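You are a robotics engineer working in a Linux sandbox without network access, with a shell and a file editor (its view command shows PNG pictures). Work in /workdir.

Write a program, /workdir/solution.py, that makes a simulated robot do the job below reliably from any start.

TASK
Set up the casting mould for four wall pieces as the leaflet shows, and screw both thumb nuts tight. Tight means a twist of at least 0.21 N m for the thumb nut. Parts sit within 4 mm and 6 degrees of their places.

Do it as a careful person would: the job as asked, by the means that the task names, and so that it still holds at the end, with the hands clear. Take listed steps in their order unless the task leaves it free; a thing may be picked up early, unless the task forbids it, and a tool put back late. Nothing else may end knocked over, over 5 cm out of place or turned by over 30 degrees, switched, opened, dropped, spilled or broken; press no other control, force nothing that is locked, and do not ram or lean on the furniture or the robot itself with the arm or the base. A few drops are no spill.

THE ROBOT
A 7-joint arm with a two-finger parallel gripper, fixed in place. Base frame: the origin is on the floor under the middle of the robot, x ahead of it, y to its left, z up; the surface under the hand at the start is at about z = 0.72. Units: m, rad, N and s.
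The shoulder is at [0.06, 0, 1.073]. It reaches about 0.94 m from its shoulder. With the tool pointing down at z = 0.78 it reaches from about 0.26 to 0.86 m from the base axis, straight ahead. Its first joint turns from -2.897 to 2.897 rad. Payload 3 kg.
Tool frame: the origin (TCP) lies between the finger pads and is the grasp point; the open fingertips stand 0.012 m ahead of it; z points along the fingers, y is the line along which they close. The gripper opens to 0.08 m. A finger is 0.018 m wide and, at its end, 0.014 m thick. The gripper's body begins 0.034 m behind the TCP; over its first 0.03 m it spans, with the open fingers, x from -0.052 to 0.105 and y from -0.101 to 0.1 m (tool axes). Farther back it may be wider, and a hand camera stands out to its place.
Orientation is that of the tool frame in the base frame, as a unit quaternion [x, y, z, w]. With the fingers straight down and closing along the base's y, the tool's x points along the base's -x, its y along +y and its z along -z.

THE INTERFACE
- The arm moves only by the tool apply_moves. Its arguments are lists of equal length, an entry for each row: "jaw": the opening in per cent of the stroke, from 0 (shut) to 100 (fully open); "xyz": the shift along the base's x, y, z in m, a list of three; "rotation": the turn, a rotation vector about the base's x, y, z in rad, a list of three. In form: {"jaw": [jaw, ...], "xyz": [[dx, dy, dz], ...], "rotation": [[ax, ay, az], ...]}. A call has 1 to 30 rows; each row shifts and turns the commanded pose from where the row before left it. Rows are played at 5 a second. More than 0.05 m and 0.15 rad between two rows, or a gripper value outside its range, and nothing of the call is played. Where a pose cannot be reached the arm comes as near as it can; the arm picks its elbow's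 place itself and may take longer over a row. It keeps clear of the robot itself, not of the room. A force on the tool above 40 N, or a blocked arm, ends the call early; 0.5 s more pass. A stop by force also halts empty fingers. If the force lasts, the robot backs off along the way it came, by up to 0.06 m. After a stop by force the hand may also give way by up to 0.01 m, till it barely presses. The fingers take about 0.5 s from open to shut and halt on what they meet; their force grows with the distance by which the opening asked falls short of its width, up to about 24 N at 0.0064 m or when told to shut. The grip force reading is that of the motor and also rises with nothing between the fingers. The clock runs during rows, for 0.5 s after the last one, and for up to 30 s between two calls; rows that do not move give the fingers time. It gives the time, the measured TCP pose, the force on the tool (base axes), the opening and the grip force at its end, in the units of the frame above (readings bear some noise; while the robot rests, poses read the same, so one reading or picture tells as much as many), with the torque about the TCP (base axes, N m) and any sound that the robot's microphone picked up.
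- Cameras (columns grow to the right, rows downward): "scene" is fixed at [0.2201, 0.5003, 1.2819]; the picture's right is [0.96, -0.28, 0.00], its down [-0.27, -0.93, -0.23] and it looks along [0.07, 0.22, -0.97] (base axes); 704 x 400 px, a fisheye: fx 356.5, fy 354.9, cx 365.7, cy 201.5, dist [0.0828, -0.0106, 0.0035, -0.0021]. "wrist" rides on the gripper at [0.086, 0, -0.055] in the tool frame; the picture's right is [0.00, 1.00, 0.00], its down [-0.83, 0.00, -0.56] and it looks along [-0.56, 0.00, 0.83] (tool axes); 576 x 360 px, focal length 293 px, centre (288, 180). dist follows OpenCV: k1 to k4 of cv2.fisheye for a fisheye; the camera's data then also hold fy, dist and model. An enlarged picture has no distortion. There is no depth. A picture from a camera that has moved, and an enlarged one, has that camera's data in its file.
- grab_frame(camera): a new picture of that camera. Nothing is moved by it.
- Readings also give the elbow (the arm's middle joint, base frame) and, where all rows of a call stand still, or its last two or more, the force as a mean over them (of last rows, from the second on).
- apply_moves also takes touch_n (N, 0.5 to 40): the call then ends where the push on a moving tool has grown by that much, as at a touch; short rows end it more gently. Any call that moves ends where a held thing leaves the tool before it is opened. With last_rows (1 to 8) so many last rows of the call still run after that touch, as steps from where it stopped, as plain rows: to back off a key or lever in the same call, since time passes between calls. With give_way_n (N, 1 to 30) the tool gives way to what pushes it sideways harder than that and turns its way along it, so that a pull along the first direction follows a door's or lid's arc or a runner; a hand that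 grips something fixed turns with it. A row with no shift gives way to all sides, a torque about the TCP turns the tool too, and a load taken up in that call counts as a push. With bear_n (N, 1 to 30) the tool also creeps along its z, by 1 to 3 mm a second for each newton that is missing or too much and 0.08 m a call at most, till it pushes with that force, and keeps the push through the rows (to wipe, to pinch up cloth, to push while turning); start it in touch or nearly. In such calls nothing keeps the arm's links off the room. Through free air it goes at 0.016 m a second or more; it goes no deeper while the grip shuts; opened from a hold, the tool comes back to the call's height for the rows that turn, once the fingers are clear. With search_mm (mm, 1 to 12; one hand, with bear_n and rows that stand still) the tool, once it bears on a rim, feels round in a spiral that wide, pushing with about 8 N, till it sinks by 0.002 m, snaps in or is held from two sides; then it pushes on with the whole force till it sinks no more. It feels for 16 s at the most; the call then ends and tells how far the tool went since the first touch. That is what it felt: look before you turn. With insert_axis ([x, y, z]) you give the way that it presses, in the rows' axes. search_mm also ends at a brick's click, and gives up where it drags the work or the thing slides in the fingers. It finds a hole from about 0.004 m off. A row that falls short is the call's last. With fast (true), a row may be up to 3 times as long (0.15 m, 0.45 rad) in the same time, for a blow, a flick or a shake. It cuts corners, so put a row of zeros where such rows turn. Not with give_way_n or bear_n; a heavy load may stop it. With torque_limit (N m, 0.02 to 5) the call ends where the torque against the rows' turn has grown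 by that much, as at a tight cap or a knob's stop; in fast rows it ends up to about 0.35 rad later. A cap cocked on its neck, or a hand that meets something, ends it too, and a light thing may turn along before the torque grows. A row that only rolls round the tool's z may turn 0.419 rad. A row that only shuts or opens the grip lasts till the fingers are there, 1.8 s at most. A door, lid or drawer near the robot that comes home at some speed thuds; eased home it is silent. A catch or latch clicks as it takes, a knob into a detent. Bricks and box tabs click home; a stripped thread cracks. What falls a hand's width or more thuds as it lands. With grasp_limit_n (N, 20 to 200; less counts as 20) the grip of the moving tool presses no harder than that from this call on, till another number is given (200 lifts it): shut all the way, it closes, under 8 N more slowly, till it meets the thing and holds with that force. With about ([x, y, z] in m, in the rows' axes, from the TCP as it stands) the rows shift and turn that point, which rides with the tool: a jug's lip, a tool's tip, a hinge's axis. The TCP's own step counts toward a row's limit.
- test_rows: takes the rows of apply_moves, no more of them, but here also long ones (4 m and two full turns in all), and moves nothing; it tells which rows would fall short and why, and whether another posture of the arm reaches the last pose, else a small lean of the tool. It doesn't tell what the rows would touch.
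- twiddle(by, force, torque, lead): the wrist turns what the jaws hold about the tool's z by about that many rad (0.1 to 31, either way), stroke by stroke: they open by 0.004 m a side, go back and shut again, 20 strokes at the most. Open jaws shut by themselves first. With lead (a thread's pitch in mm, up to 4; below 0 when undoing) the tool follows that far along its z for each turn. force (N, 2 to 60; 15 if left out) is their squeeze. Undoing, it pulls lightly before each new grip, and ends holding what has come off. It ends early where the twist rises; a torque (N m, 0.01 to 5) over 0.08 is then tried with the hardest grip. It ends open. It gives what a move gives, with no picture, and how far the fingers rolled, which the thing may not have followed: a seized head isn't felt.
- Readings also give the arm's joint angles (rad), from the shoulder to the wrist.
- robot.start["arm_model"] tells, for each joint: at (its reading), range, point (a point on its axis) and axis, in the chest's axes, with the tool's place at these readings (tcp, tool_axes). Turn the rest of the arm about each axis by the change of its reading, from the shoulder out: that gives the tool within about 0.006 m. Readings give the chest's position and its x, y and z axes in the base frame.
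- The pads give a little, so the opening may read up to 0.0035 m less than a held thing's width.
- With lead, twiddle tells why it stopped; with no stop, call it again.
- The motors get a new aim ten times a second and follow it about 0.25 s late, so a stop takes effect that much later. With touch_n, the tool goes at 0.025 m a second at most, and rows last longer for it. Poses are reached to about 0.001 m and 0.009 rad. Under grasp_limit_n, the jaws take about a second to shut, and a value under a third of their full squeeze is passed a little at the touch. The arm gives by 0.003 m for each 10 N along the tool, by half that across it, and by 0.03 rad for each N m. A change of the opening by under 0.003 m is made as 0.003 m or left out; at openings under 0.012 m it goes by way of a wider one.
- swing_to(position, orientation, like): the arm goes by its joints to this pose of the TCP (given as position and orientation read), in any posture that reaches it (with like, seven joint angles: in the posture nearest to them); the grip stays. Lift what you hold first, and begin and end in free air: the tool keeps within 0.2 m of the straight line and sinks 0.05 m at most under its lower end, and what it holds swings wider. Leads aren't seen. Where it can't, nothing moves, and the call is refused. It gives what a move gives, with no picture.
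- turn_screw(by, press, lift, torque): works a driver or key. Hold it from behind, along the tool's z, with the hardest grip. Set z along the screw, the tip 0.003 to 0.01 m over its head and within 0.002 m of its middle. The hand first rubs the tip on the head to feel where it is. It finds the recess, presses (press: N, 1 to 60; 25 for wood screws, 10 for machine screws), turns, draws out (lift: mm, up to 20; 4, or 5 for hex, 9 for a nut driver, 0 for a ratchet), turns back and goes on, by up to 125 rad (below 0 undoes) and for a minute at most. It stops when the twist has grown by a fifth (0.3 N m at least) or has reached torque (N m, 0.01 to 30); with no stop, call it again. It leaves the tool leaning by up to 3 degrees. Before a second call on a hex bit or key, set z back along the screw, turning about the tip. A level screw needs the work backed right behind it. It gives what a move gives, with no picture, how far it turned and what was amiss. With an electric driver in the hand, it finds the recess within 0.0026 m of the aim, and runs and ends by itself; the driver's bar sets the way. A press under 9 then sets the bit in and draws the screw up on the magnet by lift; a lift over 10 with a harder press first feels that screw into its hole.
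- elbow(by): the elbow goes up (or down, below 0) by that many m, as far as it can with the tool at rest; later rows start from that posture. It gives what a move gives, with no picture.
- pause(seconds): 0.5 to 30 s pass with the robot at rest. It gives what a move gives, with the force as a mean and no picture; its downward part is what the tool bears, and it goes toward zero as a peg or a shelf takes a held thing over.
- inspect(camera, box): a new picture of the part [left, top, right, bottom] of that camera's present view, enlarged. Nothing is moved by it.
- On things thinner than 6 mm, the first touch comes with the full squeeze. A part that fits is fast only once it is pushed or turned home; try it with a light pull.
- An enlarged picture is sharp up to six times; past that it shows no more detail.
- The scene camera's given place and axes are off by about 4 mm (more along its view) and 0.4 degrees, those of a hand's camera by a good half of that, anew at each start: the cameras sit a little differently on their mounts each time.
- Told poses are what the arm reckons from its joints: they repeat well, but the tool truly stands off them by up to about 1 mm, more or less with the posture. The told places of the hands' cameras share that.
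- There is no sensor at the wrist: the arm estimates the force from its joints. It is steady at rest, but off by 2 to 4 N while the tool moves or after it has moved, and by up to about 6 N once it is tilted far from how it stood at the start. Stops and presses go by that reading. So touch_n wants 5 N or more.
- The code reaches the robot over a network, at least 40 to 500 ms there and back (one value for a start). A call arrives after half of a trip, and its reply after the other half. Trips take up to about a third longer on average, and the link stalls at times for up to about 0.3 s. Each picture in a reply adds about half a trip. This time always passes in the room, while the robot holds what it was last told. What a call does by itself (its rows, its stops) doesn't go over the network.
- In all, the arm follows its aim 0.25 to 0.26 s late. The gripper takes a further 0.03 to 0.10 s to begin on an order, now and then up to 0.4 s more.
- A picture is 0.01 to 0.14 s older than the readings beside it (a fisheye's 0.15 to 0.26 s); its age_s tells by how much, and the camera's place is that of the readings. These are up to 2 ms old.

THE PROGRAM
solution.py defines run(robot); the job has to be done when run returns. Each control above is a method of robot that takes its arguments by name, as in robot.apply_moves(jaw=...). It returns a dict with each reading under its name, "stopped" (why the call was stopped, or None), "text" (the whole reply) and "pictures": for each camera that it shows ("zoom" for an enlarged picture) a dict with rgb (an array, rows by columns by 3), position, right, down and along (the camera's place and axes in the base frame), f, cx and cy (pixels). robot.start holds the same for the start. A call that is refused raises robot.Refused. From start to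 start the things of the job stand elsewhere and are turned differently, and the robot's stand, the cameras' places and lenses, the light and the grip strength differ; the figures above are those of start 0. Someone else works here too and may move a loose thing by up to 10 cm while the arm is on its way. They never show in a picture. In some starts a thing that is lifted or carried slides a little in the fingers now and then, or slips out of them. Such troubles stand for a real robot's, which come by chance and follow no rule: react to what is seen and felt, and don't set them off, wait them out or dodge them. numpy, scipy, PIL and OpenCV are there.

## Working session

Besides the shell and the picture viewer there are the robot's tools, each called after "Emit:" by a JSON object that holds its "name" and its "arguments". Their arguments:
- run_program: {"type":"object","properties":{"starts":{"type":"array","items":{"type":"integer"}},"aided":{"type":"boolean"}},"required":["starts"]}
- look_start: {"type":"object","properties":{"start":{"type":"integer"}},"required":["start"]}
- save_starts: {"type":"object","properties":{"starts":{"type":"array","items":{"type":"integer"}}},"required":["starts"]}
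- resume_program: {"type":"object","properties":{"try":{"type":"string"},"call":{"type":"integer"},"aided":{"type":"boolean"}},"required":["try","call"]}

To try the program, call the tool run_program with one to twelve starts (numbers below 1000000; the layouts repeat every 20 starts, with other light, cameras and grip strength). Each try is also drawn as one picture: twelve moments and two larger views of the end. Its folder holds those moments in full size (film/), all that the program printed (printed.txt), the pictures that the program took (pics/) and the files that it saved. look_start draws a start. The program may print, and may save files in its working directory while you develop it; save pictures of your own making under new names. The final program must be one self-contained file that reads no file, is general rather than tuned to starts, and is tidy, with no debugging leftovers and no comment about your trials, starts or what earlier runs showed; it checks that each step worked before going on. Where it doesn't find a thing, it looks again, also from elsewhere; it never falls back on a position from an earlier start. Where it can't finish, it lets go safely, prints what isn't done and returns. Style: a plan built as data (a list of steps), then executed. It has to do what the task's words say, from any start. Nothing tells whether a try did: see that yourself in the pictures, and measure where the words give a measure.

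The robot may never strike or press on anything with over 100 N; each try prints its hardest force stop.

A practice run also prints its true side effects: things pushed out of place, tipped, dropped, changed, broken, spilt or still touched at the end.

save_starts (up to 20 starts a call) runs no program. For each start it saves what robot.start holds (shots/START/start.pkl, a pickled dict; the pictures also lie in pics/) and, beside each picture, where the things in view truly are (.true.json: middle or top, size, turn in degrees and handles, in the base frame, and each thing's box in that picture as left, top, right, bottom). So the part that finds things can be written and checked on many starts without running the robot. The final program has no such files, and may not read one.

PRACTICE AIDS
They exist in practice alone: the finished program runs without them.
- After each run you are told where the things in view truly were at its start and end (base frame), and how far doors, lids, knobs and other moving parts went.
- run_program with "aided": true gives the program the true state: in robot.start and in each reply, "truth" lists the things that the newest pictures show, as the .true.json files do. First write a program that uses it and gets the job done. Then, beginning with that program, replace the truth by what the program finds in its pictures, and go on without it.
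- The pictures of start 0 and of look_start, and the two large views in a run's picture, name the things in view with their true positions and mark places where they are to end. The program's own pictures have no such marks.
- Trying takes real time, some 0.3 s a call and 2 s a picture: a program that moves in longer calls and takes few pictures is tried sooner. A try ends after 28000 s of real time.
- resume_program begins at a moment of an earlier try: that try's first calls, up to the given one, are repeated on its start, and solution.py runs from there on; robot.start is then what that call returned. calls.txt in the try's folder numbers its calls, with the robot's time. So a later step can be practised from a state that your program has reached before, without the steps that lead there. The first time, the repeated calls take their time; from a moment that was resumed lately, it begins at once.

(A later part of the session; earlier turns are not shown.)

```bash
cd /workdir && cat src/b_vision.py
```

```text
# ---------------------------------------------------------------- vision

class Picture:
    """A picture of the wrist camera. The lens thing's pose is the error of the camera's mount."""

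    def __init__(self, data, gap, lens):
        self.rgb = data["rgb"].astype(np.float32)
        self.size = np.array(self.rgb.shape[1::-1])
        self.f, self.centre = data["f"], np.array([data["cx"], data["cy"]]) - 0.5
        axes = np.column_stack([data[key] for key in ("right", "down", "along")])
        self.told = pose(*np.multiply(data["position"], 1000), *Rotation.from_matrix(axes).as_rotvec())
        self.tool = self.told @ inv(MOUNT)
        self.fingers = Thing(fingers(round(gap)), self.tool)
        self.lens = lens

    @property
    def camera(self):
        return self.told @ self.lens.pose

    def project(self, points):
        q = carry(inv(self.camera), points)
        return self.centre + self.f * q[..., :2] / np.maximum(q[..., 2:], 1)

    def scale(self, points):
        """Pixels to the mm at these points."""
        return self.f / np.maximum(carry(inv(self.camera), points)[..., 2], 1)

    def shows(self, points, world, margin=5):
        uv = self.project(points)
        seen = ((uv > margin) & (uv < self.size - margin)).all(1)
        seen[seen] = visible(points[seen], self.camera[:3, 3], [self.fingers, *world])
        return seen

    def rays(self, uv):
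        """The directions in which these pixels look."""
        flat = (uv - self.centre) / self.f
        return np.concatenate([flat, np.ones_like(flat[..., :1])], -1) @ self.camera[:3, :3].T

    def field(self, blur):
        """The edge field of the blurred picture, as two planes."""
        field = edge_field(cv2.GaussianBlur(self.rgb, (0, 0), blur), 5.0 / max(blur, 1) ** 0.7)
        return np.dstack([field.real, field.imag]).astype(np.float32)

    def agreement(self, field, points, tangents):
        """How well the field bears out rows of edge points: 1 at the best."""
        uv = self.project(points)
        along = (self.project(points + tangents) - uv) @ np.array([1, 1j], np.complex64)
        across = -along ** 2 / (np.abs(along) ** 2 + 1e-9)
        found = np.concatenate([lookup(field, uv[k:k + 30000]) for k in range(0, len(uv), 30000)])
        return found[..., 0] * across.real + found[..., 1] * across.imag

    def normals(self, points, tangents):
        along = self.project(points + 0.1 * tangents) - self.project(points)
        return along[:, ::-1] * [1, -1] / (norm(along)[:, None] + 1e-9)

    def unmasked(self, things=()):
        """1 where the fingers and these things leave the view free."""
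        mask = np.ones(self.rgb.shape[:2], np.uint8)
        for thing in (self.fingers, *things):
            for box in thing.shape.corners.reshape(-1, 8, 3):
                outline = cv2.convexHull(self.project(carry(thing.pose, box)).astype(np.int32))
                cv2.fillConvexPoly(mask, outline, 0)
        return cv2.erode(mask, np.ones((9, 9), np.uint8))


def lookup(image, uv):
    """The image's values at an array of pixel positions; zero outside."""
    flat = uv.reshape(len(uv), -1, 2).astype(np.float32)
    return cv2.remap(image, flat, None, cv2.INTER_LINEAR).reshape(uv.shape[:-1] + image.shape[2:])


def slopes(image):
    return (cv2.Sobel(image, cv2.CV_32F, 1, 0) + 1j * cv2.Sobel(image, cv2.CV_32F, 0, 1)) / 8


def edge_field(image, faint):
    """exp(2i x the direction across the edge) wherever the image has an edge that is not faint."""
    square = (slopes(image) ** 2).sum(-1)
    return square / (np.abs(square) + faint ** 2)


def plan_views(pictures, height, corner, cells, cell):
    """Each picture laid onto a level plane, with a mask of the cells that it covers."""
    grid = np.array([[cell, 0, corner[0]], [0, cell, corner[1]], [0, 0, height], [0, 0, 1]])
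    for picture in pictures:
        lens = np.array([[picture.f, 0, picture.centre[0]], [0, picture.f, picture.centre[1]], [0, 0, 1]])
        warp = dict(M=lens @ inv(picture.camera)[:3] @ grid, dsize=tuple(cells),
                    flags=cv2.INTER_LINEAR | cv2.WARP_INVERSE_MAP)
        blur = 0.6 * cell * picture.f / (picture.camera[2, 3] - height)
        yield (cv2.warpPerspective(cv2.GaussianBlur(picture.rgb, (0, 0), blur), **warp),
               cv2.erode(cv2.warpPerspective(picture.unmasked(), **warp), np.ones((5, 5), np.uint8)))


def plan_edges(pictures, *plane):
    """The mean edge field of the pictures on a level plane."""
    total, count = 0, 0
    for image, covered in plan_views(pictures, *plane):
        total, count = total + covered * edge_field(image, 5.0), count + covered
    return (total / np.maximum(count, 1)).astype(np.complex64)


def busy_spots(pictures, height, centre, reach, cell=3.0):
    """Points at this height through which no picture sees a plain surface."""
    corner, cells = centre[:2] - reach, [int(2 * reach / cell)] * 2
    busy, count = True, 0
    for image, covered in plan_views(pictures, height, corner, cells, cell):
        sharp = covered * (np.abs(edge_field(image, 14.0)) > 0.5)
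        busy, count = busy & (cv2.dilate(sharp, np.ones((5, 5), np.uint8)) >= covered), count + covered
    solid = cv2.erode((busy & (count >= 2)).astype(np.uint8), np.ones((3, 3), np.uint8))
    rows, columns = np.nonzero(solid[::2, ::2])
    return np.column_stack([corner[0] + 2 * cell * columns, corner[1] + 2 * cell * rows, rows * 0 + height])


def search(things, pictures, table, centre, reach, yaws, cell, count=4):
    """Looks for a group of things, modelled about the origin, standing within reach of the centre.

    Returns the likeliest (score, pose) pairs.
    """
    points, tangents = edges_of(things)
    keep = np.abs(tangents[:, 2]) < 0.3
    for x, y in itertools.product((-2e4, 2e4), repeat=2):
        keep &= visible(points, [x, y, 1e5], things)
    spots, turns = points[keep, :2] @ [1, 1j], (tangents[keep, :2] @ [1j, -1]) ** 2
    heights = points[keep, 2]
    layer = np.round((heights.max() - heights) / 7)
    layers = [layer == k for k in np.unique(layer) if np.mean(layer == k) > 0.1]
    half = np.broadcast_to(reach, 2) + np.abs(spots).max()
    cells = [fft.next_fast_len(int(2 * h / cell) + 2) for h in half]
    corner = np.asarray(centre[:2]) - half
    spectra = [fft.fft2(plan_edges(pictures, table + np.median(heights[k]), corner, cells, cell))
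               for k in layers]
    best, best_yaw = np.full(cells[::-1], -1.0, np.float32), np.zeros(cells[::-1])
    for yaw in yaws:
        product = 0
        for k, spectrum in zip(layers, spectra):
            at = np.round(spots[k] * np.exp(1j * yaw) / cell)
            template = np.zeros(cells[::-1], np.complex64)
            np.add.at(template, (at.imag.astype(int), at.real.astype(int)), turns[k] * np.exp(2j * yaw))
            product = product + spectrum * np.conj(fft.fft2(template))
        score = fft.ifft2(product).real / np.sum(layers)
        best_yaw[score > best] = yaw
        best = np.maximum(best, score)
    x, y = np.meshgrid(corner[0] + cell * np.arange(cells[0]), corner[1] + cell * np.arange(cells[1]))
    best[(np.abs(np.dstack([x, y]) - centre[:2]) > reach).any(-1)] = -1
    found = []
    for _ in range(count):
        peak = np.unravel_index(best.argmax(), best.shape)
        found.append((best[peak], pose(x[peak], y[peak], table, rz=best_yaw[peak])))
        best[np.hypot(x - x[peak], y - y[peak]) < 25] = -1
    return found


def scan(things, pictures, world, pivot=np.eye(4), **spans):
    """Moves a group of things to the best pose of a grid round a pivot, given in its first member's frame.

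    Each span is (reach, step) for a shift along, or a turn about, one of the pivot's axes.
    """
    steps = [spans.get(axis, (0, 1)) for axis in ("x", "y", "z", "rx", "ry", "rz")]
    axes = [np.arange(-round(reach / step), round(reach / step) + 1) * step for reach, step in steps]
    grid = np.array(list(itertools.product(*axes)))
    turns = Rotation.from_rotvec(-grid[:, 3:]).as_matrix()
    anchor = things[0].pose @ pivot
    points, tangents = edges_of(things)
    coarseness = max(step for reach, step in steps[:3] if reach)
    score = np.zeros(len(grid))
    for picture in pictures:
        seen = np.flatnonzero(picture.shows(points, world))
        if len(seen) < 10:
            continue
        chosen = seen[np.linspace(0, len(seen) - 1, min(len(seen), 250)).astype(int)]
        field = picture.field(max(0.7, 0.3 * coarseness * np.median(picture.scale(points[chosen]))))
        moved = carry(inv(anchor), points[chosen]) @ turns + grid[:, None, :3]
        turned = tangents[chosen] @ anchor[:3, :3] @ turns @ anchor[:3, :3].T
        score += len(seen) * picture.agreement(field, carry(anchor, moved), turned).mean(1)
    score *= 1 - 0.04 * (norm(grid[:, :3]) / norm(grid[0, :3])) ** 2       # in doubt, they stay where they are
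    shift(things, anchor @ pose(*grid[score.argmax()]) @ inv(anchor))


def unexplained(picture, world):
    """1 where a picture has no edge of a known thing, and neither the fingers nor the leaflet."""
    mask = np.ones(picture.rgb.shape[:2], np.uint8)
    points, tangents = edges_of(world)
    seen = picture.shows(points, world, 0)
    strokes = np.stack([picture.project(points[seen] + s * tangents[seen]) for s in (-1, 1)], 1)
    cv2.polylines(mask, np.round(strokes).astype(np.int32), False, 0, 2)
    return mask * picture.unmasked([t for t in world if t.shape.name == "leaflet"])


def straight_edges(picture, mask):
    """The ends of a picture's straight edges within the mask."""
    detector = cv2.createLineSegmentDetector()
    found = [detector.detect(picture.rgb[..., k].astype(np.uint8))[0] for k in (0, 2)]
    ends = np.concatenate([np.zeros((0, 1, 4))] + [f for f in found if f is not None]).reshape(-1, 2, 2)
    ends = ends[norm(ends[:, 1] - ends[:, 0]) > 12]
    along = np.linspace(ends[:, 0], ends[:, 1], 12, axis=1)
    return ends[lookup(mask, along).mean(1) > 0.4] if len(ends) else ends


def edges_in_space(pictures, masks, table, centre, reach, count=30):
    """The ends of the plainest straight edges that several pictures share."""
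    flat, found = [straight_edges(p, mask) for p, mask in zip(pictures, masks)], []
    for i, j in itertools.permutations(range(len(pictures)), 2):
        eye, other = pictures[i].camera[:3, 3], pictures[j].camera[:3, 3]
        rays = pictures[i].rays(flat[i])
        planes = np.cross(*pictures[j].rays(flat[j]).transpose(1, 0, 2))
        depth = planes @ (other - eye) / (rays @ planes.T + 1e-12)
        ends = eye + depth.transpose(0, 2, 1)[..., None] * rays[:, None]
        span = flat[j][:, 1] - flat[j][:, 0]
        share = ((pictures[j].project(ends) - flat[j][:, :1]) * span[:, None]).sum(-1) / norm(span)[:, None] ** 2
        keep = (np.abs(ends[..., 2] - table - 90) < 94) & (norm(ends[..., :2] - centre[:2]) < reach)
        found.append(ends[(keep & (np.abs(share - 0.5) < 0.7)).all(-1)])
    ends = np.concatenate(found)
    ends = ends[norm(ends[:, 1] - ends[:, 0]) > 15]
    if not len(ends):
        return []
    points, span = np.linspace(ends[:, 0], ends[:, 1], 12, axis=1), ends[:, 1] - ends[:, 0]
    scores = np.sort([p.agreement(p.field(0.8), points, span[:, None] / 100).mean(1) for p in pictures], axis=0)
    merit, chosen = scores[-3:].mean(0) ** 2 * np.sqrt(np.minimum(norm(span), 80)), []
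    while len(chosen) < count and merit.max() > 0:
        chosen.append(ends[merit.argmax()])
        merit[np.minimum(norm(ends - chosen[-1]).max(1), norm(ends[:, ::-1] - chosen[-1]).max(1)) < 5] = 0
    return chosen


def poses_on(shape, ends):
    """The poses of a shape in which one of its plain edges runs along the given one."""
    rolls = [pose(rx=angle) for angle in np.arange(0, 2 * PI, PI / 24)]
    length, poses = norm(ends[1] - ends[0]), [np.zeros((0, 4, 4))]
    for (a, b), (start, end) in itertools.product(shape.plain, (ends, ends[::-1])):
        spare = norm(b - a) - length
        if -8 < spare < 3 * length:
            slides = np.array([pose(-x) for x in np.linspace(0, spare, int(min(abs(spare) / 3, 12)) + 2)])
            laid = frame_along(start, end - start) @ slides[:, None] @ rolls @ inv(frame_along(a, b - a))
            poses.append(laid.reshape(-1, 4, 4))
    return np.concatenate(poses)


def guess_poses(shape, pictures, masks, table, centre, reach, count=36):
    """Likely poses of a thing that may lie or lean anyhow, from the edges within the masks."""
    some = np.linspace(0, len(shape.points) - 1, 110).astype(int)
    eyes = Rotation.create_group("I").apply([[170, 290, 90]])
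    in_sight = np.array([~Thing(shape, np.eye(4)).hides(shape.points[some], eye) for eye in eyes])
    fields = [picture.field(1.3) * mask[..., None] for picture, mask in zip(pictures, masks)]
    guesses = []
    for ends in edges_in_space(pictures, masks, table, centre, reach):
        poses = poses_on(shape, ends)
        poses = poses[(poses[:, 2, :3] @ shape.corners.T).min(1) + poses[:, 2, 3] > table - 7]
        if not len(poses):
            continue
        turns, scores = poses[:, :3, :3].transpose(0, 2, 1), 0
        points, tangents = shape.points[some] @ turns + poses[:, None, :3, 3], shape.tangents[some] @ turns
        for picture, field in zip(pictures, fields):
            towards = (turns @ (picture.camera[:3, 3] - poses[:, :3, 3])[..., None])[..., 0]
            borne = picture.agreement(field, points, tangents) - 0.15
            scores = scores + (borne * in_sight[(towards @ eyes.T).argmax(1)]).sum(1)
        for _ in range(3):
            best = scores.argmax()
            guesses.append((scores[best], poses[best]))
            scores[norm(points - points[best]).max(1) < 10] = -np.inf
    found = []
    for score, guess in sorted(guesses, key=lambda option: -option[0]):
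        if score > 0 and not any(near(guess, other, 4, 0.12) for other in found):
            found.append(guess)
    return found[:count]


@dataclass
class Marks:
    """Model points that a picture shows, and the edges that it has next to them."""
    picture: Picture
    points: np.ndarray
    normals: np.ndarray
    pixels: np.ndarray
    weights: np.ndarray
    misses: np.ndarray

    @classmethod
    def find(cls, things, picture, world, reach):
        points, tangents = edges_of(things)
        seen = picture.shows(points, world)
        if seen.sum() < 3:
            return None
        points, normals = points[seen], picture.normals(points[seen], tangents[seen])
        uv, scale = picture.project(points), picture.scale(points)
        limit = np.clip(reach * scale, 1.5, 25)[:, None]
        offsets = np.arange(-int(limit.max()) - 5, int(limit.max()) + 5.1, 0.5)
        lines = uv[:, None] + normals[:, None] * offsets[:, None]
        beside = (normals[:, ::-1] * [1, -1] * np.clip(0.35 * scale, 0.5, 1.5)[:, None])[:, None]
        profile = np.mean([lookup(picture.rgb, np.clip(lines + k * beside, 0, picture.size - 1))
                           for k in range(-2, 3)], 0)
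        slope = 2 * norm(gaussian_filter1d(profile, 1.6, axis=1, order=1))
        before, here, after = slope[:, :-2], slope[:, 1:-1], slope[:, 2:]
        peaks = (here >= before) & (here > after) & (np.abs(offsets[1:-1]) <= limit)
        merit = peaks * np.minimum(here, 20) * np.exp(-(offsets[1:-1] / limit) ** 2)
        at = np.arange(len(points)), merit.argmax(1)
        offset = offsets[1:-1][at[1]] + 0.25 * (before - after)[at] / ((before + after - 2 * here)[at] - 1e-9)
        weights = peaks[at] * np.clip((here[at] - 2.5) / 8, 0, 1)
        offset = np.where(peaks[at], offset, 0)
        misses = np.where(weights > 0.1, np.abs(offset) / np.maximum(0.5 * scale, 0.8), np.inf)
        return cls(picture, carry(inv(things[0].pose), points), normals, uv + normals * offset[:, None],
                   weights, misses)

    def equations(self, anchor, pivot):
        """The misfits, and how they change with moves about the pivot and with the camera's pose."""
        to_camera, points = inv(self.picture.camera) @ anchor @ pivot, carry(inv(pivot), self.points)
        q = carry(to_camera, points)
        flat = q[:, :2] / q[:, 2:]
        misfit = ((self.picture.centre + self.picture.f * flat - self.pixels) * self.normals).sum(1)
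        g = self.picture.f / q[:, 2:] * np.column_stack([self.normals, -(self.normals * flat).sum(1)])
        h = g @ to_camera[:3, :3]
        return misfit, np.hstack([h, np.cross(points, h), -g, -np.cross(q, g)])


def marks_of(things, pictures, world, reach):
    return [m for m in (Marks.find(things, p, world, reach) for p in pictures) if m]


def fit(things, pictures, world, freedom, reaches=(1.5, 0.9, 0.6), lens_freedom=(0,) * 6, given=None,
        pivot=np.eye(4)):
    """Fits a group of things to the edges in the pictures, or to the given marks.

    freedom tells how far the group may be off, along and about the pivot's axes.
    Returns the share of its visible edges that the pictures bear out.
    """
    stiffness = 1 / np.maximum(np.r_[freedom, lens_freedom], 1e-7) ** 2
    lens, moved = pictures[0].lens, np.zeros(12)
    for reach in reaches:
        marks = given or marks_of(things, pictures, world, reach)
        for _ in range(4):
            normal, drive = np.diag(stiffness), stiffness * moved
            for m in marks:
                misfit, rates = m.equations(things[0].pose, pivot)
                slack = np.maximum(0.3 * reach * m.picture.scale(carry(things[0].pose, m.points)), 0.6)
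                weighted = rates.T * (0.25 * m.weights / (1 + (misfit / slack) ** 2))
                normal, drive = normal + weighted @ rates, drive + weighted @ misfit
            step = -np.linalg.solve(normal, drive)
            anchor = things[0].pose @ pivot
            shift(things, anchor @ pose(*step[:6]) @ inv(anchor))
            lens.pose = lens.pose @ pose(*step[6:])
            moved += step
    return support(things, pictures, world)


def support(things, pictures, world):
    """The share of the things' visible edges that the pictures bear out."""
    marks = marks_of(things, pictures, world, 1.5)
    return sum((m.misses < 1).sum() for m in marks) / max(sum(len(m.misses) for m in marks), 30)


def evidence(thing, pictures, masks, world):
    """The length of a thing's edges that a picture bears out within its mask, less that which it gainsays."""
    totals = []
    for picture, mask in zip(pictures, masks):
        for m in marks_of([thing], [picture], world + [thing], 1.5):
            uv = picture.project(carry(thing.pose, m.points))
            cells = np.round(uv / (2.5 * picture.scale(thing.middle())))
            hits, misses = (lookup(mask, uv) > 0) & (m.misses < 1), m.misses > 1.5
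            totals.append(2.5 * (len(np.unique(cells[hits], axis=0)) - len(np.unique(cells[misses], axis=0))))
    return sum(totals) / max(len(totals), 3)
```

```bash
cd /workdir && cat src/c_arm.py src/d_grips.py
```

```text
# ---------------------------------------------------------------- the arm

class Trouble(Exception):
    """The job can't go on."""


class Setback(Exception):
    """This go at a step has failed; the step can be begun anew."""


SHOULDER = np.array([60.0, 0.0, 1073.0])
ROLL_MIDDLE, ROLL_ROOM = 0.82, 2.75      # the last joint's range, as the tool's yaw from the radial


def bearing(point):
    return np.arctan2(point[1], point[0] - SHOULDER[0])


def roll_of(tool):
    return wrap(yaw_of(tool @ DOWN) - bearing(tool[:3, 3]) - ROLL_MIDDLE)


def wrist_of(tool):
    """The middle of the wrist, with the elbow up. The straight arm holds it 720 from the shoulder."""
    along = tool[:3, 2]
    flange = tool[:3, 3] - 207 * along
    inward = np.r_[SHOULDER[:2] - flange[:2], 0]
    inward -= (inward @ along) * along
    return flange + 88 * inward / norm(inward)


def line(start, goal, step):
    """Poses from start to goal that keep their distance from the robot, turning as the last joint allows."""
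    ends = np.array([[norm(T[:2, 3] - SHOULDER[:2]), bearing(T[:3, 3]), T[2, 3], roll_of(T)] for T in (start, goal)])
    yaws = ends[:, 1] + ends[:, 3] + ROLL_MIDDLE
    lean_a, lean_b = pose(rz=-yaws[0]) @ start, pose(rz=-yaws[1]) @ goal
    lean = turn_of(inv(lean_a) @ lean_b)
    way = (ends[1] - ends[0])[:3] * [1, ends[:, 0].max(), 1]
    count = int(max(norm(way) / step, (abs(yaws[1] - yaws[0]) + norm(lean)) / 0.13)) + 1
    poses = []
    for share in np.linspace(0, 1, count + 1):
        radius, towards, z, roll = ends[0] + share * (ends[1] - ends[0])
        T = pose(rz=towards + roll + ROLL_MIDDLE) @ lean_a @ pose(0, 0, 0, *(share * lean))
        T[:3, 3] = SHOULDER[0] + radius * np.cos(towards), radius * np.sin(towards), z
        poses.append(T)
    return poses


def way_up(tool, distance):
    """The tool moved upward, as far as that can be done along the faces of its pads."""
    direction = [0, 0, 1] - tool[2, 1] * tool[:3, 1]
    return pose(*distance * direction / norm(direction)) @ tool


class Arm:
    """The robot's controls, in poses and mm."""

    def __init__(self, robot):
        self.robot = robot
        self.lens = Thing(None, np.eye(4))
        self.note(robot.start)
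        self.aim, self.opening = self.pose, self.gap

    def note(self, reply):
        turn = Rotation.from_quat(reply["orientation"]).as_rotvec()
        self.pose = pose(*np.multiply(reply["position"], 1000), *turn)
        self.gap, self.joints = reply["finger_gap"] * 1000, reply["joint angles"]
        return reply

    def rows(self, poses):
        pairs = list(zip(poses, poses[1:]))
        return dict(jaw=[float(np.clip(self.opening / 0.8, 0, 100))] * len(pairs),
                    xyz=[((b - a)[:3, 3] / 1000).tolist() for a, b in pairs],
                    rotation=[turn_of(b @ inv(a)).tolist() for a, b in pairs])

    def follow(self, poses, **options):
        """Moves through the poses. Returns why it was stopped, or None."""
        poses = poses + poses[-1:]
        for first in range(0, len(poses) - 1, 30):
            some = poses[first:first + 31]
            reply = self.note(self.robot.apply_moves(**self.rows(some), **options))
            if reply["stopped"] or not near(self.pose, some[-1], 7, 0.05):
                self.aim = self.pose
                return reply["stopped"] or "the pose is out of reach"
        miss = inv(poses[-1]) @ self.pose
        self.aim = poses[-1] @ pose(*0.3 * miss[:3, 3], *0.3 * turn_of(miss))
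        return None

    def can_follow(self, poses):
        some = [poses[k] for k in np.unique(np.linspace(0, len(poses) - 1, 31).round().astype(int))]
        with contextlib.suppress(self.robot.Refused):
            return "fall short" not in self.robot.test_rows(**self.rows(some))["text"]
        return True

    def is_twisted(self):
        """Whether the elbow has wandered off to one side."""
        return abs(self.joints[0] - bearing(self.pose[:3, 3])) > 1.0

    def untwist(self, height):
        """Swings the arm into its plain posture, with the tool at this height."""
        towards = bearing(self.pose[:3, 3])
        goal = tool_pose(SHOULDER * [1, 1, 0] + [560 * np.cos(towards), 560 * np.sin(towards), height], towards)
        with contextlib.suppress(self.robot.Refused):
            self.note(self.robot.swing_to(position=(goal[:3, 3] / 1000).tolist(),
                                          orientation=Rotation.from_matrix(goal[:3, :3]).as_quat().tolist(),
                                          like=[towards, 0.2, 0, 1.9, 0, 1.1, 0]))
            self.aim = self.pose

    def move(self, goal, step=40, **options):
        return self.follow(line(self.aim, goal, step), **options)

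    def settle(self, goal):
        """Takes out what a move has left of the way to the goal."""
        for _ in range(3):
            if near(self.pose, goal, 0.7, 0.006) or self.follow(line(self.pose, goal, 10)):
                return

    def grip(self, opening):
        self.opening = opening
        self.note(self.robot.apply_moves(**self.rows([self.aim] * 4)))

    def twiddle(self, **options):
        reply = self.note(self.robot.twiddle(**options))
        self.aim, self.opening = self.pose, self.gap
        return reply

    def look(self, *subjects):
        """A picture, and an enlarged one of each set of points."""
        whole = Picture(self.robot.grab_frame(camera="wrist")["pictures"]["wrist"], self.gap, self.lens)
        pictures = [whole]
        for points in subjects:
            uv = whole.project(points[whole.shows(points, [], 0)])
            if len(uv):
                share = np.clip((np.ptp(uv, axis=0) + 30) / whole.size, 0.2, 0.6).max()
                half = whole.size * share / 2
                middle = np.clip((uv.min(0) + uv.max(0)) / 2, half, whole.size - half)
                reply = self.robot.inspect(camera="wrist", box=np.r_[middle - half, middle + half].tolist())
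                pictures.append(Picture(reply["pictures"]["zoom"], self.gap, self.lens))
        return pictures


# ---------------------------------------------------------------- ways to hold the parts

MOST_TILT = 1.15                         # of the tool from straight down
RELEASE_PLAY = 6                         # how much wider than the part the fingers open to let it go
PAD = np.array([(x, 0, z) for x in np.arange(-8, 9.0) for z in np.arange(-5.5, 12)])   # a point for each mm2


@dataclass(frozen=True, eq=False)
class Grip:
    tool: np.ndarray                     # in the part's frame
    width: float                         # between the faces that the fingers take
    opening: float = 0.0
    price: float = 0.0
    draw: np.ndarray = None              # how the closing fingers shift or tip the part
    vague: bool = False                  # a pinch on edges, in which the part may turn

    def approach(self, part):
        return part.pose @ (self.tool if self.draw is None else self.draw @ self.tool)


def headroom(tool, opening):
    """The height of the highest level surface that the hand keeps clear of."""
    return min(Thing(BODY, tool).lowest() - 3.5, Thing(fingers(round(opening)), tool).lowest() - 0.8)


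def top_grips(width, heights, along=(0,), tilts=(0,), shifts=(), leans=(), foot=0, turns=2, extra_price=0):
    """Grips from above, by the part's faces; the plainest cost the least. A lean tips the part about its foot."""
    draws = [(None, 0, 0)] + [(pose(y=s * y), 2 * y, y / 8) for y in shifts for s in (-1, 1)]
    draws += [(pose(z=foot) @ pose(rx=s * a) @ pose(z=-foot), -2 * foot * a, 0.4 + 50 * a * a)
              for a in leans for s in (-1, 1)]
    grips = []
    for z, x, tilt, (draw, extra, price), play, k in itertools.product(
            heights, along, tilts, draws, (12, 5), range(turns)):
        price += 0.12 * abs(z - heights[0]) + abs(x - along[0]) / 60 + 2.5 * abs(tilt) + (play < 12)
        tool = pose(rz=2 * PI * k / turns) @ tool_pose((x, 0, z), 0, tilt)
        grips.append(Grip(tool, width, width + extra + play, price + extra_price, draw))
    return grips


def round_grips(at, width, half, xs=(0,), zs=(0,), price=0.0, vague=False):
    """Grips from all round on two faces that lie width apart along the y of a frame, aimed at points of them."""
    grips = []
    for x, z, angle, short in itertools.product(xs, zs, np.arange(24) * PI / 12, (0, 4, 8, 11, 14)):
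        tool = pose(x, 0, z, ry=angle) @ pose(z=-short)
        area = (np.abs(carry(tool, PAD)[:, ::2]) < half).all(1).sum()
        if area >= 30:
            grips += [Grip(at @ tool @ pose(rz=k * PI), width, width + play,
                           price + 70 / area + np.hypot(x, z) / 90 + (play < 12), vague=vague)
                      for k in (0, 1) for play in (12, 6)]
    return grips


def both_ways(*values):
    return (0, *values, *(-v for v in values))


@dataclass(frozen=True, eq=False)
class Rest:
    """A way to put a part on the table."""
    turn: np.ndarray
    price: float = 0.0
    topples: bool = False                # the part falls over when it is let go

    def pose_for(self, shape):
        """The part's pose, on a table at the origin."""
        thing = Thing(shape, self.turn)
        return pose(*-thing.middle()[:2], -thing.lowest()) @ self.turn


@dataclass(frozen=True)
class Kind:
    """How a kind of part is handled."""
    shape: Shape
    entry: float                         # how far over its seat it first meets the mould
    slack: int                           # how far over its seat it may be let go
    ways: int                            # in how many ways round it fits its seat
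    grips: list                          # those with which it can be set in
    other_grips: list                    # those with which it can only be laid elsewhere
    rests: list                          # from which it can be taken for its seat
    flip: np.ndarray = None              # turns it upside down, if it is the same either way up

    def places(self, seat):
        return [seat @ pose(rz=k * 2 * PI / self.ways) for k in range(self.ways)]

    def righted(self, at):
        return at @ self.flip if self.flip is not None and at[2, 2] < 0 else at


EDGEWAYS = pose(rx=PI / 2)
ON_END = [Rest(pose(ry=s * PI / 2), 1) for s in (-1, 1)]
KINDS = {kind.shape.name: kind for kind in (
    Kind(SIDE, 12, 6, 1,
         top_grips(12, (-5, -1), (0, -36, 36, -72, 72), (0, 0.2, -0.2, 0.35, -0.35, -0.55), leans=(0.11, 0.2), foot=-57),
         round_grips(pose(z=-31) @ EDGEWAYS, 62, (88, 6), both_ways(36, 72))
         + round_grips(pose(z=-31), 12, (88, 31), both_ways(36, 72), both_ways(22)),
         [Rest(pose()), *ON_END]),
    Kind(PLATE, 50, 32, 2,
         top_grips(10, (-3, -1, 2, 5), tilts=(0, 0.2, -0.2, -0.4), leans=(0.1,), foot=-45),
         round_grips(pose(z=-25) @ ACROSS, 58.8, (5, 22.5), zs=both_ways(10, 18))
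         + round_grips(pose(z=-25) @ EDGEWAYS, 50, (26.9, 3.5), both_ways(12, 21))
         + round_grips(pose(z=-25), 10, (29.4, 22.5), both_ways(20), both_ways(15)),
         [Rest(pose()), Rest(pose(rx=PI)), *(Rest(r.turn, 5) for r in ON_END)], pose(z=-50, rx=PI)),
    Kind(CAGE, 45, 6, 2,
         top_grips(12, (-0.5, 1.5, 4, 6), (0, -12, 12), (0, 0.2, -0.2, -0.4, -0.6, -0.8, -0.95), leans=(0.08, 0.16),
                   foot=-22),
         round_grips(pose(z=-10), 12, (42, 9), both_ways(16, 32))
         + [g for x in (-33.5, 33.5) for g in round_grips(pose(x, 0, -11) @ EDGEWAYS, 22, (8.5, 5), both_ways(4, 8, 13))]
         + round_grips(pose(z=-45) @ ACROSS, 38, (2.5, 10), price=3)
         + [g for a in (-1, -0.5, 0.5, 1) for g in round_grips(
             pose(z=-10, rx=a), 12 * np.cos(a) + 20 * abs(np.sin(a)), (42, 6), both_ways(16, 33), price=3, vague=True)],
         ON_END),
    Kind(BAR, 21, 14, 2,
         top_grips(22, (2, 5), (-36, -50, -65, -90), (0, -0.3), shifts=(4, 12, 22))
         + top_grips(22, (2, 5), (0, 36, 65, 90), (0, -0.3), shifts=(4, 12, 22), extra_price=7),   # no hole in view
         top_grips(22, (2, 5), (0, 36, 65, 90), (0, -0.3), shifts=(4, 12, 22))
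         + round_grips(pose(z=-6), 22, (118, 6), both_ways(36, 70, 95))
         + round_grips(pose(z=-6) @ EDGEWAYS, 12, (118, 11), both_ways(36, 70)),
         [Rest(pose()), Rest(pose(rx=PI)), *(Rest(pose(rx=a), 12, True) for a in (-2.4, -0.74, 0.74, 2.4))],
         pose(z=-12, rx=PI)),
    Kind(NUT, 3, 0, 12,
         top_grips(31, (-1.5, 0.5, 3), turns=12),
         top_grips(31, (-1.5, 0.5, 3), tilts=(0.2, -0.2, 0.33, -0.4, -0.6), turns=12)
         + [g for k in range(6) for g in round_grips(pose(z=-6, rz=k * PI / 6), 31, (4.1, 6))],
         [Rest(pose()), *(Rest(pose(ry=a) @ pose(rz=k * PI / 6), 4 * a, True) for a in (0.78, 1.04) for k in range(12))]),
)}
```

```bash
cd /workdir && cat src/e_scene.py src/f_scout.py
```

```text
# ---------------------------------------------------------------- planning

DETOUR = 2.5                             # the price of laying a part elsewhere before it is set in


@dataclass(frozen=True, eq=False)
class Carry:
    """A way to carry a part to its seat or, as a detour, to another place on the table."""
    cost: float = np.inf
    part: Thing = None
    grip: Grip = None
    place: np.ndarray = None
    rest: Rest = None                    # for a detour


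def cheapest(carries):
    return min(carries, key=lambda option: option.cost, default=Carry())


class Scene:
    """What is known of the table, and what that allows the hand to do."""

    def __init__(self):
        self.table = 720.0
        self.mould = []                  # the base, and what has been set into it
        self.stock = []                  # groups on the table: a holder with its parts, or a part alone
        self.scenery = []
        self.clutter = np.zeros((0, 3))  # points of things that have no model
        self.area = None                 # points of the kit as it stood at first
        self.shunned = []                # poses of the hand that have given trouble, and their prices

    @property
    def base(self):
        return self.mould[0].pose

    def world(self, without=None):
        return [t for group in (self.mould, self.scenery, *self.stock) for t in group if t is not without]

    def group_of(self, part):
        return next(group for group in self.stock if part in group)

    def supply(self, name):
        return [t for group in self.stock for t in group if t.shape.name == name]

    def remove(self, part):
        self.stock = [rest for rest in ([t for t in group if t is not part] for group in self.stock) if rest]

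    def room(self, thing, world, most=30.0):
        """The distance of a thing from the table and from the known things on it, up to a limit."""
        return thing.distance(world, min(thing.lowest() - self.table, most))

    def hand_room(self, tool, opening, world, most=(30.0, 30.0)):
        """The room round the gripper's body with the wrist, and round the fingers."""
        wrist = self.room(Thing(POINT, pose(*wrist_of(tool))), world, most[0] + WRIST_RADIUS) - WRIST_RADIUS
        return self.room(Thing(BODY, tool), world, wrist), self.room(Thing(fingers(round(opening)), tool), world, most[1])

    def crowding(self, thing, margin):
        """How many clutter points lie within the margin round a thing."""
        close = self.clutter[norm(self.clutter - thing.pose[:3, 3]) < thing.shape.radius + margin]
        return (thing.distances(close) < margin).sum()

    def strain(self, tool, opening, world):
        """How unwelcome a pose of the hand is: too near things, or near the arm's limits."""
        roll, tilt, arm = abs(roll_of(tool)), tilt_of(tool), wrist_of(tool) - SHOULDER
        span, spread = norm(arm), norm(arm[:2])
        if roll > ROLL_ROOM or tilt > MOST_TILT or span > 713 or spread < 160 or headroom(tool, opening) < self.table - 1:
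            return np.inf
        body, tips = self.hand_room(tool, opening, world, (20, 1.2))
        if body < 1.5 or tips < 0:
            return np.inf
        return (max(0, 1 - body / 20) ** 2 + max(0, 4 - body) + 2 * max(0, 1.2 - tips)
                + 0.02 * self.crowding(Thing(BODY, tool), 8)
                + max(0, span - 660) / 40 + max(0, span - 700) / 8 + max(0, 235 - spread) / 25
                + tilt ** 2 + 0.05 * roll ** 2 + 5 * max(0, roll - 2.5)
                + sum(price for bad, price in self.shunned if near(tool, bad, 25, 0.15)))

    def grip_cost(self, part, grip, world):
        cost = grip.price + self.strain(grip.approach(part), grip.opening, world + [part])
        if cost < np.inf and grip.draw is not None:
            before, after = (self.room(Thing(part.shape, raised(T, 10)), world)
                             for T in (part.pose, part.pose @ grip.draw))
            if after < min(1, before - 1):
                return np.inf
        return cost

    def release_height(self, place, grip, world, most):
        """How far over a place a part has to be let go for the hand to keep clear."""
        def clear(height):
            body, tips = self.hand_room(raised(place, height) @ grip.tool, grip.width + RELEASE_PLAY, world, (3, 1))
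            return body > 2.5 and tips > 0.8

        return 0 if clear(0) else bisect.bisect_left(range(most), True, key=clear)

    def best_place(self, kind, seat, grip, world):
        """Of the ways round in which a part fits its seat, the one that suits the hand: (cost, place)."""
        options = []
        for place in sorted(kind.places(seat), key=lambda p: abs(roll_of(p @ grip.tool)))[:5]:
            height = self.release_height(place, grip, world, kind.slack)
            tool = raised(place, height) @ grip.tool
            options.append((self.strain(tool, grip.width + RELEASE_PLAY, world) + 0.05 * height, place))
        return min(options, key=lambda option: option[0])

    def best_carry(self, part, world, seat=None):
        """The grip that suits a part where it is and at its seat."""
        kind, best, placings = KINDS[part.shape.name], Carry(), {}
        for grip in sorted(kind.grips, key=lambda grip: grip.price):
            if grip.price >= best.cost:
                break
            hold = grip.tool.tobytes()
            if hold not in placings:
                placings[hold] = (0, None) if seat is None else self.best_place(kind, seat, grip, world)
            cost, place = placings[hold]
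            if cost + grip.price < best.cost:
                best = cheapest([best, Carry(cost + self.grip_cost(part, grip, world), part, grip, place)])
        return best

    def open_places(self, shape, lying, world, cell=5):
        """Poses for a lying part within the area that the kit takes up, the most open first: (price, pose)."""
        corner = self.area.min(0) - 150
        ground = np.zeros(((self.area.max(0) + 150 - corner) / cell).astype(int)[::-1], np.uint8)

        def outline(points):
            return cv2.convexHull(np.round((points[:, :2] - corner) / cell).astype(np.int32))

        cv2.fillConvexPoly(ground, outline(self.area), 1)
        ground = cv2.dilate(ground, np.ones((9, 9), np.uint8))
        for thing in world:
            cv2.fillConvexPoly(ground, outline(carry(thing.pose, thing.shape.corners)), 0)
        for point in self.clutter:
            cv2.circle(ground, outline(point[None])[0, 0].tolist(), 3, 0, -1)
        ground = cell * cv2.distanceTransform(ground, cv2.DIST_L2, 5)
        cells = 4 * np.argwhere(ground[::4, ::4] > 12)[:, ::-1]
        places = []
        for yaw in yaw_of(self.base) + np.arange(12) * PI / 6:
            footprint = carry(pose(rz=yaw) @ lying, shape.probes)[:, :2] / cell
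            clear = lookup(ground, cells[:, None] + footprint).min(1)
            for (x, y), free in zip(corner + cell * cells[clear > 12], clear[clear > 12]):
                price = max(0, 60 - free) / 25 + max(0, abs(np.hypot(x, y) - 560) - 100) / 80
                places.append((price, x, y, yaw))
        return [(price, pose(x, y, self.table, rz=yaw) @ lying) for price, x, y, yaw in sorted(places)[:240]]

    def best_spot(self, part, grip, rest, drop, onward):
        """Where to put a part, given how it is held and how it is to lie: (cost, place)."""
        kind, world = KINDS[part.shape.name], self.world(part)
        options = [(price + self.strain(place @ grip.tool, grip.width + RELEASE_PLAY, world), place)
                   for price, place in self.open_places(part.shape, raised(rest.pose_for(part.shape), drop), world)]
        best, tried = (np.inf, None), []
        for cost, place in sorted(options, key=lambda option: option[0]):
            if cost >= best[0] or len(tried) == 8:
                break
            if not any(near(place, other, 45, 0.3) for other in tried):
                tried.append(place)
                cost += 0 if rest.price > 3 or rest.topples else onward(Thing(part.shape, kind.righted(place)))
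                best = min(best, (cost, place), key=lambda option: option[0])
        return best

    def best_detour(self, part, onward, limit, held_by=None):
        """A way to lay a part elsewhere for less than the limit; onward tells what it costs to take it from there."""
        kind, world = KINDS[part.shape.name], self.world(part)
        as_it_is = Rest(pose(0, 0, 0, *turn_of(part.pose)), 18, True)
        lying = {rest: rest.pose_for(part.shape) for rest in (*kind.rests, as_it_is)}
        options = []
        for grip in [held_by] if held_by else kind.grips + kind.other_grips:
            tool = grip.approach(part)
            if tilt_of(tool) > MOST_TILT or headroom(tool, grip.opening) < self.table - 1:
                continue
            for rest in [as_it_is] if grip.vague else lying:
                there = lying[rest] @ grip.tool
                if tilt_of(there) < MOST_TILT:
                    drop = max(0, -headroom(there, grip.width + RELEASE_PLAY))
                    if drop <= (50 if rest.topples else 0):
                        price = DETOUR + rest.price + 0.06 * drop
                        least = price + grip.price + tilt_of(tool) ** 2 + tilt_of(there) ** 2
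                        options.append((least, price, grip, rest, drop))
        grip_cost = functools.cache(lambda grip: 0 if held_by else self.grip_cost(part, grip, world))
        feasible = []
        for least, price, grip, rest, drop in sorted(options, key=lambda option: option[0]):
            if least > limit or len(feasible) > 40 and least > min(option[0] for option in feasible) + 2:
                break
            if grip_cost(grip) < np.inf:
                least += grip_cost(grip) - grip.price - tilt_of(grip.approach(part)) ** 2
                feasible.append((least, price + grip_cost(grip), grip, rest, drop))
        best, tried = Carry(limit), []
        for least, price, grip, rest, drop in sorted(feasible, key=lambda option: option[0]):
            if least < best.cost - 1 and tried.count(rest) < 2 and len(tried) < 6:
                tried.append(rest)
                cost, place = self.best_spot(part, grip, rest, drop, onward)
                best = cheapest([best, Carry(price + cost, part, grip, place, rest)])
        return best if best.part else Carry()

    def best_move(self, parts, seat=None):
        """The best next move for one of some parts that is to get to a seat."""
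        direct = cheapest(self.best_carry(part, self.world(part), seat) for part in parts)
        if direct.cost < DETOUR + 2:
            return direct
        return cheapest([direct, *(self.best_detour(part, self.onward(part, seat), direct.cost)
                                   for part in ([direct.part] if direct.part else parts))])

    def onward(self, part, seat=None):
        """A function that tells what it would cost to take the part to its seat from another place."""
        return lambda there: self.best_carry(there, self.world(part), seat).cost


# ---------------------------------------------------------------- getting about and finding things

SURE, LIKELY = 1.5, 0.8                  # the credit with which a part counts as found, and as worth a closer look


class Scout(Scene):
    """Moves the hand over the table and keeps track of what is on it."""

    def __init__(self, robot):
        super().__init__()
        self.arm = Arm(robot)
        self.held = self.grip = None     # the part in the fingers, and how it is held
        self.hints = []                  # where the part that was last gone for has been, or was to go
        self.lost = None                 # that part, while it isn't known where it lies
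        self.target = None               # the pose that the hand is making for
        self.rounds = itertools.cycle([(-1.2, 0, 1.2), (2.2, 0.6, -0.6)])

    # ---- moving

    def balk(self, why):
        if self.target is not None:
            self.shunned.append((self.target, 4))
        raise Setback(why)

    def mislay(self, part, why):
        self.remove(part)
        self.held, self.lost = None, part
        raise Setback(f"the {part.shape.name} {why}")

    def check_move(self, stopped=None):
        if self.held:
            self.held.pose = self.arm.pose @ inv(self.grip.tool)
            if self.arm.gap < 5:
                self.mislay(self.held, "has slipped out")
        if stopped:
            self.balk(f"a move was stopped ({stopped})")

    def go(self, goal, step=40, **options):
        self.check_move(self.arm.move(goal, step, **options))

    def rise(self, height):
        """Takes the hand straight up, if it is not yet this high over the table."""
        if self.arm.aim[2, 3] < self.table + height - 5:
            self.arm.move(raised(self.arm.aim, self.table + height - self.arm.aim[2, 3]), 25)
            self.check_move()

    def untwist(self):
        if self.arm.is_twisted() and not self.held:
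            self.rise(330)
            if self.arm.pose[2, 3] > self.table + 220:
                self.arm.untwist(self.table + 330)

    def clearance(self, tool):
        """The room that the hand and its load have at a pose of the tool."""
        world = self.world()
        load = [self.room(Thing(self.held.shape, tool @ inv(self.grip.tool)), world)] if self.held else []
        return min(*self.hand_room(tool, self.arm.opening, world), *load)

    def route(self, start, goal):
        """The poses up and across at the lowest clear height, and those down to the goal."""
        for height in self.table + np.array([190, 240, 290, 350]):
            a, b = (raised(T, max(0, height - T[2, 3])) for T in (start, goal))
            across = line(a, b, 40)
            if all(self.clearance(T) > 12 for T in across):
                break
        return line(start, a, 25) + across, line(b, goal, 15)[1:]

    def travel(self, goal):
        """Goes to a pose by way of free air, and by touch once things are near."""
        self.untwist()
        over, down = self.route(self.arm.aim, goal)
        free = list(itertools.takewhile(lambda T: self.clearance(T) > 22, down))
        self.check_move(self.arm.follow(over + over[-1:] + free))
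        if len(free) < len(down):
            self.go(goal, 5, touch_n=12)

    # ---- looking

    def vantage(self, point, distance, turns=(0, 0.7, -0.7), tilts=(-0.2, 0.1, -0.5, 0.4)):
        """A pose from which the camera has the point in the middle of its free view; first choices come first."""
        options = []
        for (i, turn), (j, tilt) in itertools.product(enumerate(turns), enumerate(tilts)):
            tool = tool_pose((0, 0, 0), bearing(point) + turn, tilt)
            tool[:3, 3] = point - carry(tool @ MOUNT, [0, -0.06 * distance, distance])
            options.append((min(self.strain(tool, 80, self.world()), 1000) + 0.4 * (i + j), tool))
        return min(options, key=lambda option: option[0])[1]

    def view(self, tool, *subjects):
        """Pictures with open fingers from a pose, or from as near to it as the arm gets."""
        self.target = None
        self.rise(190)
        self.arm.opening = 80
        with contextlib.suppress(Setback):
            self.travel(tool)
        return self.arm.look(*subjects)

    def overview(self, towards, radius, pitch=0.3):
        tool = tool_pose((0, 0, 0), towards, pitch - CAMERA_PITCH)
        eye = [SHOULDER[0] + radius * np.cos(towards), radius * np.sin(towards), self.table + 510]
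        tool[:3, 3] = eye - (tool @ MOUNT)[:3, 3]
        return self.view(tool)[0]

    def sweep(self, shifted=0.0):
        """Pictures of the whole work area, from a zigzag of places."""
        bearings = bearing(self.base[:3, 3]) + shifted + np.linspace(-0.95, 0.95, 10)
        if bearing(self.arm.aim[:3, 3]) > bearings.mean():
            bearings = bearings[::-1]
        return [self.overview(b, *((300, 0.37), (510, 0.2))[k % 2]) for k, b in enumerate(bearings)]

    # ---- the first look round

    def find_base(self):
        self.rise(380)
        first = 0.6 * bearing(self.arm.aim[:3, 3])
        for radius in (380, 520):
            for towards in sorted(np.radians(np.arange(-90, 91, 30)), key=lambda b: abs(b - first)):
                picture = self.overview(towards, radius)
                score, at = search(kit("base"), [picture], self.table, picture.told[:3, 3], 560,
                                   np.arange(0, PI, 0.035), 2.5)[0]
                if score > 0.68 and 300 < norm(at[:2, 3]) < 900:
                    self.mould = kit("base", at if at[:2, 1] @ at[:2, 3] > 0 else at @ pose(rz=PI))
                    return
        raise Trouble("the mould's base is not in sight")

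    def calibrate(self, views):
        """Finds the base's pose and the error of the camera's mount from views of the base."""
        marks = []
        for pictures in views:
            base = [Thing(BASE, self.base)]
            if pictures[0].shows(base[0].points(), []).mean() > 0.7:
                scan(base, pictures[:1], base, x=(20, 2), y=(20, 2), z=(9, 3), rz=(0.03, 0.015))
                if fit(base, pictures, base, (3, 3, 3, 0.01, 0.01, 0.02), (2.5, 1.5, 1, 0.6)) > 0.6:
                    marks += marks_of(base, pictures, base, 0.6)
        score = fit(self.mould, [p for pictures in views for p in pictures], self.mould, (10, 10, 2, 0, 0, 0.1),
                    (20, 8, 3, 1), (4, 4, 5, 0.008, 0.008, 0.008), marks)
        if score < 0.65:
            raise Setback("the views of the base don't agree")
        self.table = self.base[2, 3] - BASE_HEIGHT

    def survey(self):
        """Finds the base, calibrates the camera on it, and maps the table."""
        self.stock, self.scenery = [], []
        self.find_base()
        points = self.mould[0].points()
        halves = [points[BASE.points[:, 0] < 0], points[BASE.points[:, 0] > 0]]
        views = [self.view(self.vantage(self.base[:3, 3] + [0, 0, 20], 270, [turn], [tilt]), *halves)
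                 for turn, tilt in ((-1.25, -0.5), (-1.25, 0), (0, 0), (1.25, 0), (1.25, -0.5))]
        pictures = self.sweep()
        self.calibrate(views + [[p] for p in pictures])
        self.find_leaflet(pictures)
        for name in ("plate", "cage", "side", "bar", "nut", "nut"):
            group = self.discover(kit(name), pictures) or self.discover(kit(name), self.sweep(0.1))
            if not group:
                raise Setback(f"a {name} is not in sight")
            self.stock.append(group)
        self.find_clutter(pictures)

    def find_leaflet(self, pictures):
        score, at = search(kit("leaflet")[:1], pictures, self.table, carry(self.base, [0, 220, 0]), 220,
                           yaw_of(self.base) + np.arange(-0.5, 0.5, 0.01), 2.5)[0]
        if score > 0.6:
            self.scenery = kit("leaflet", at)
            scan(self.scenery, pictures, [], x=(60, 3), y=(3, 3))
            fit(self.scenery, pictures, [], (10, 3, 0, 0, 0, 0.02), (5, 3))

    def find_clutter(self, pictures):
        spots = busy_spots(pictures, self.table + 40, self.base[:3, 3], 700)
        for thing in self.world():
            spots = spots[thing.distances(spots) > 48]
        self.clutter = np.concatenate([spots + [0, 0, up] for up in (10, 30, 50)])
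        self.area = np.concatenate([t.points()[:, :2] for t in self.world() if t not in self.scenery])

    def discover(self, model, pictures, centre=None, reach=600, yaws=np.arange(0, PI, 0.035)):
        """Looks for a group, modelled about the origin, at places that nothing else has. Returns it or None."""
        small = model[0].shape is NUT
        centre = self.base[:3, 3] if centre is None else centre
        world, best, least = self.world(), None, 0.55
        for score, at in search(model, pictures, self.table, centre, reach, [0, PI / 12] if small else yaws,
                                1.5 if small or reach < 300 else 2.5, 8):
            group = [Thing(t.shape, at @ t.pose) for t in model]
            if score < (0.55 if small else 0.22) or group[0].distance(world, 0) < -2:
                continue
            borne = fit(group, pictures, world + group, (4, 4, 0, 0, 0, 0.05), (4, 2.5, 1.5))
            if borne > least:
                best, least = group, borne + 0.08
        return best

    # ---- finding things again

    def pinpoint(self, part):
        """Measures a part from just over it. Tells whether it is there."""
        group, world = self.group_of(part), self.world()
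        pictures, before = self.arm.look(part.points()), [t.pose for t in group]
        level = inv(before[0]) @ pose(*before[0][:3, 3], rz=np.arctan2(*before[0][1::-1, 0]))
        scan(group, pictures[:1], world, level, x=(21 if part.shape is BAR else 6, 1.5), y=(6, 1.5), rz=(0.04, 0.02))
        fit(group, pictures, world, (3, 3, 0.7, 0, 0, 0.1), pivot=level)
        if fit([part], pictures, world, (1, 1, 0.5, 0.01, 0.005, 0.01), (1.2, 0.8, 0.6)) > 0.4:
            return True
        for thing, at in zip(group, before):
            thing.pose = at
        return False

    def relocate(self, group, pictures, reach):
        """Finds a holder with its parts again, wherever it has got to within reach."""
        foot = pose(*group[0].pose[:2, 3], self.table, rz=yaw_of(group[0].pose))
        self.stock.remove(group)
        found = self.discover([Thing(t.shape, inv(foot) @ t.pose) for t in group], pictures, foot[:3, 3], reach,
                              np.arange(-PI, PI, 0.035))
        self.stock.append(group)
        if found:
            shift(group, found[0].pose @ inv(group[0].pose))
        return bool(found)

    def sight(self, group):
        """Looks where a holder stands now: from close by, then from farther off, then everywhere."""
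        middle = np.r_[group[0].pose[:2, 3], group[-1].pose[2, 3]]
        if not (self.relocate(group, self.view(self.vantage(middle, 330)), 130)
                or self.relocate(group, [self.view(self.vantage(middle, 420, [t]))[0] for t in (-0.8, 0.8)], 250)
                or self.relocate(group, self.sweep(), 600)):
            raise Setback(f"the {group[0].shape.name} is not in sight")

    def recognise(self, shape, pictures, centre, reach, hints):
        """Looks for a part that may lie anyhow. Returns its credit, and the part."""
        world, guesses = self.world(), list(hints)
        masks = [unexplained(picture, world) for picture in pictures]
        if shape is NUT:
            found = [(score, at @ rest) for rest in (pose(z=16), pose(rx=PI)) for up in range(0, 92, 7)
                     for score, at in search([Thing(NUT, rest)], pictures, self.table + up, centre, reach,
                                             [0, PI / 12], 1.5, 3)]
            guesses += [at for _, at in sorted(found, key=lambda option: -option[0])[:30]]
        else:
            guesses += guess_poses(shape, pictures, masks, self.table, centre, reach)
        best = 0.0, None
        for part in (Thing(shape, guess) for guess in guesses):
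            fit([part], pictures, world + [part], (4, 4, 4, 0.1, 0.1, 0.1), (3, 2, 1.2, 0.8))
            gap = min(self.room(part, world), *(t.distances(part.points()).min() for t in world))
            rests = np.clip(1.12 - 0.08 * abs(gap), 0, 1)
            best = max(best, (rests * evidence(part, pictures, masks, world) / shape.radius, part),
                       key=lambda option: option[0])
        return best

    def hunt(self, lost):
        """Finds a part again: round its last place, then round whatever looks like it farther off."""
        shape, hints = lost.shape, [lost.pose, *self.hints]
        centre = np.r_[lost.middle()[:2], self.table + 30]
        disc = np.array(ring(0, 0, 0, shape.radius + 30))[:, 0]
        for attempt in range(6):
            views = [self.view(self.vantage(centre, 310, [turn, 0.6 * turn]), centre + disc)
                     for turn in next(self.rounds)]
            credit, part = self.recognise(shape, [v[-1] for v in views], centre, 150, hints)
            if credit > SURE and norm((part.middle() - centre)[:2]) < 40:
                return part
            if credit < SURE:
                wide, reach = (self.sweep(0.05 * attempt), 600) if attempt % 2 else ([v[0] for v in views], 280)
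                credit, part = self.recognise(shape, wide, centre, reach, hints)
            if credit > LIKELY:
                centre, hints = part.middle(), hints + [part.pose]
        raise Trouble(f"the {shape.name} can't be found")

    def recover(self):
        """Sees to it that every part's place is known."""
        self.check_move()
        if self.lost:
            part = self.hunt(self.lost)
            part.pose = KINDS[part.shape.name].righted(part.pose)
            self.stock.append([part])
            self.lost = None
```

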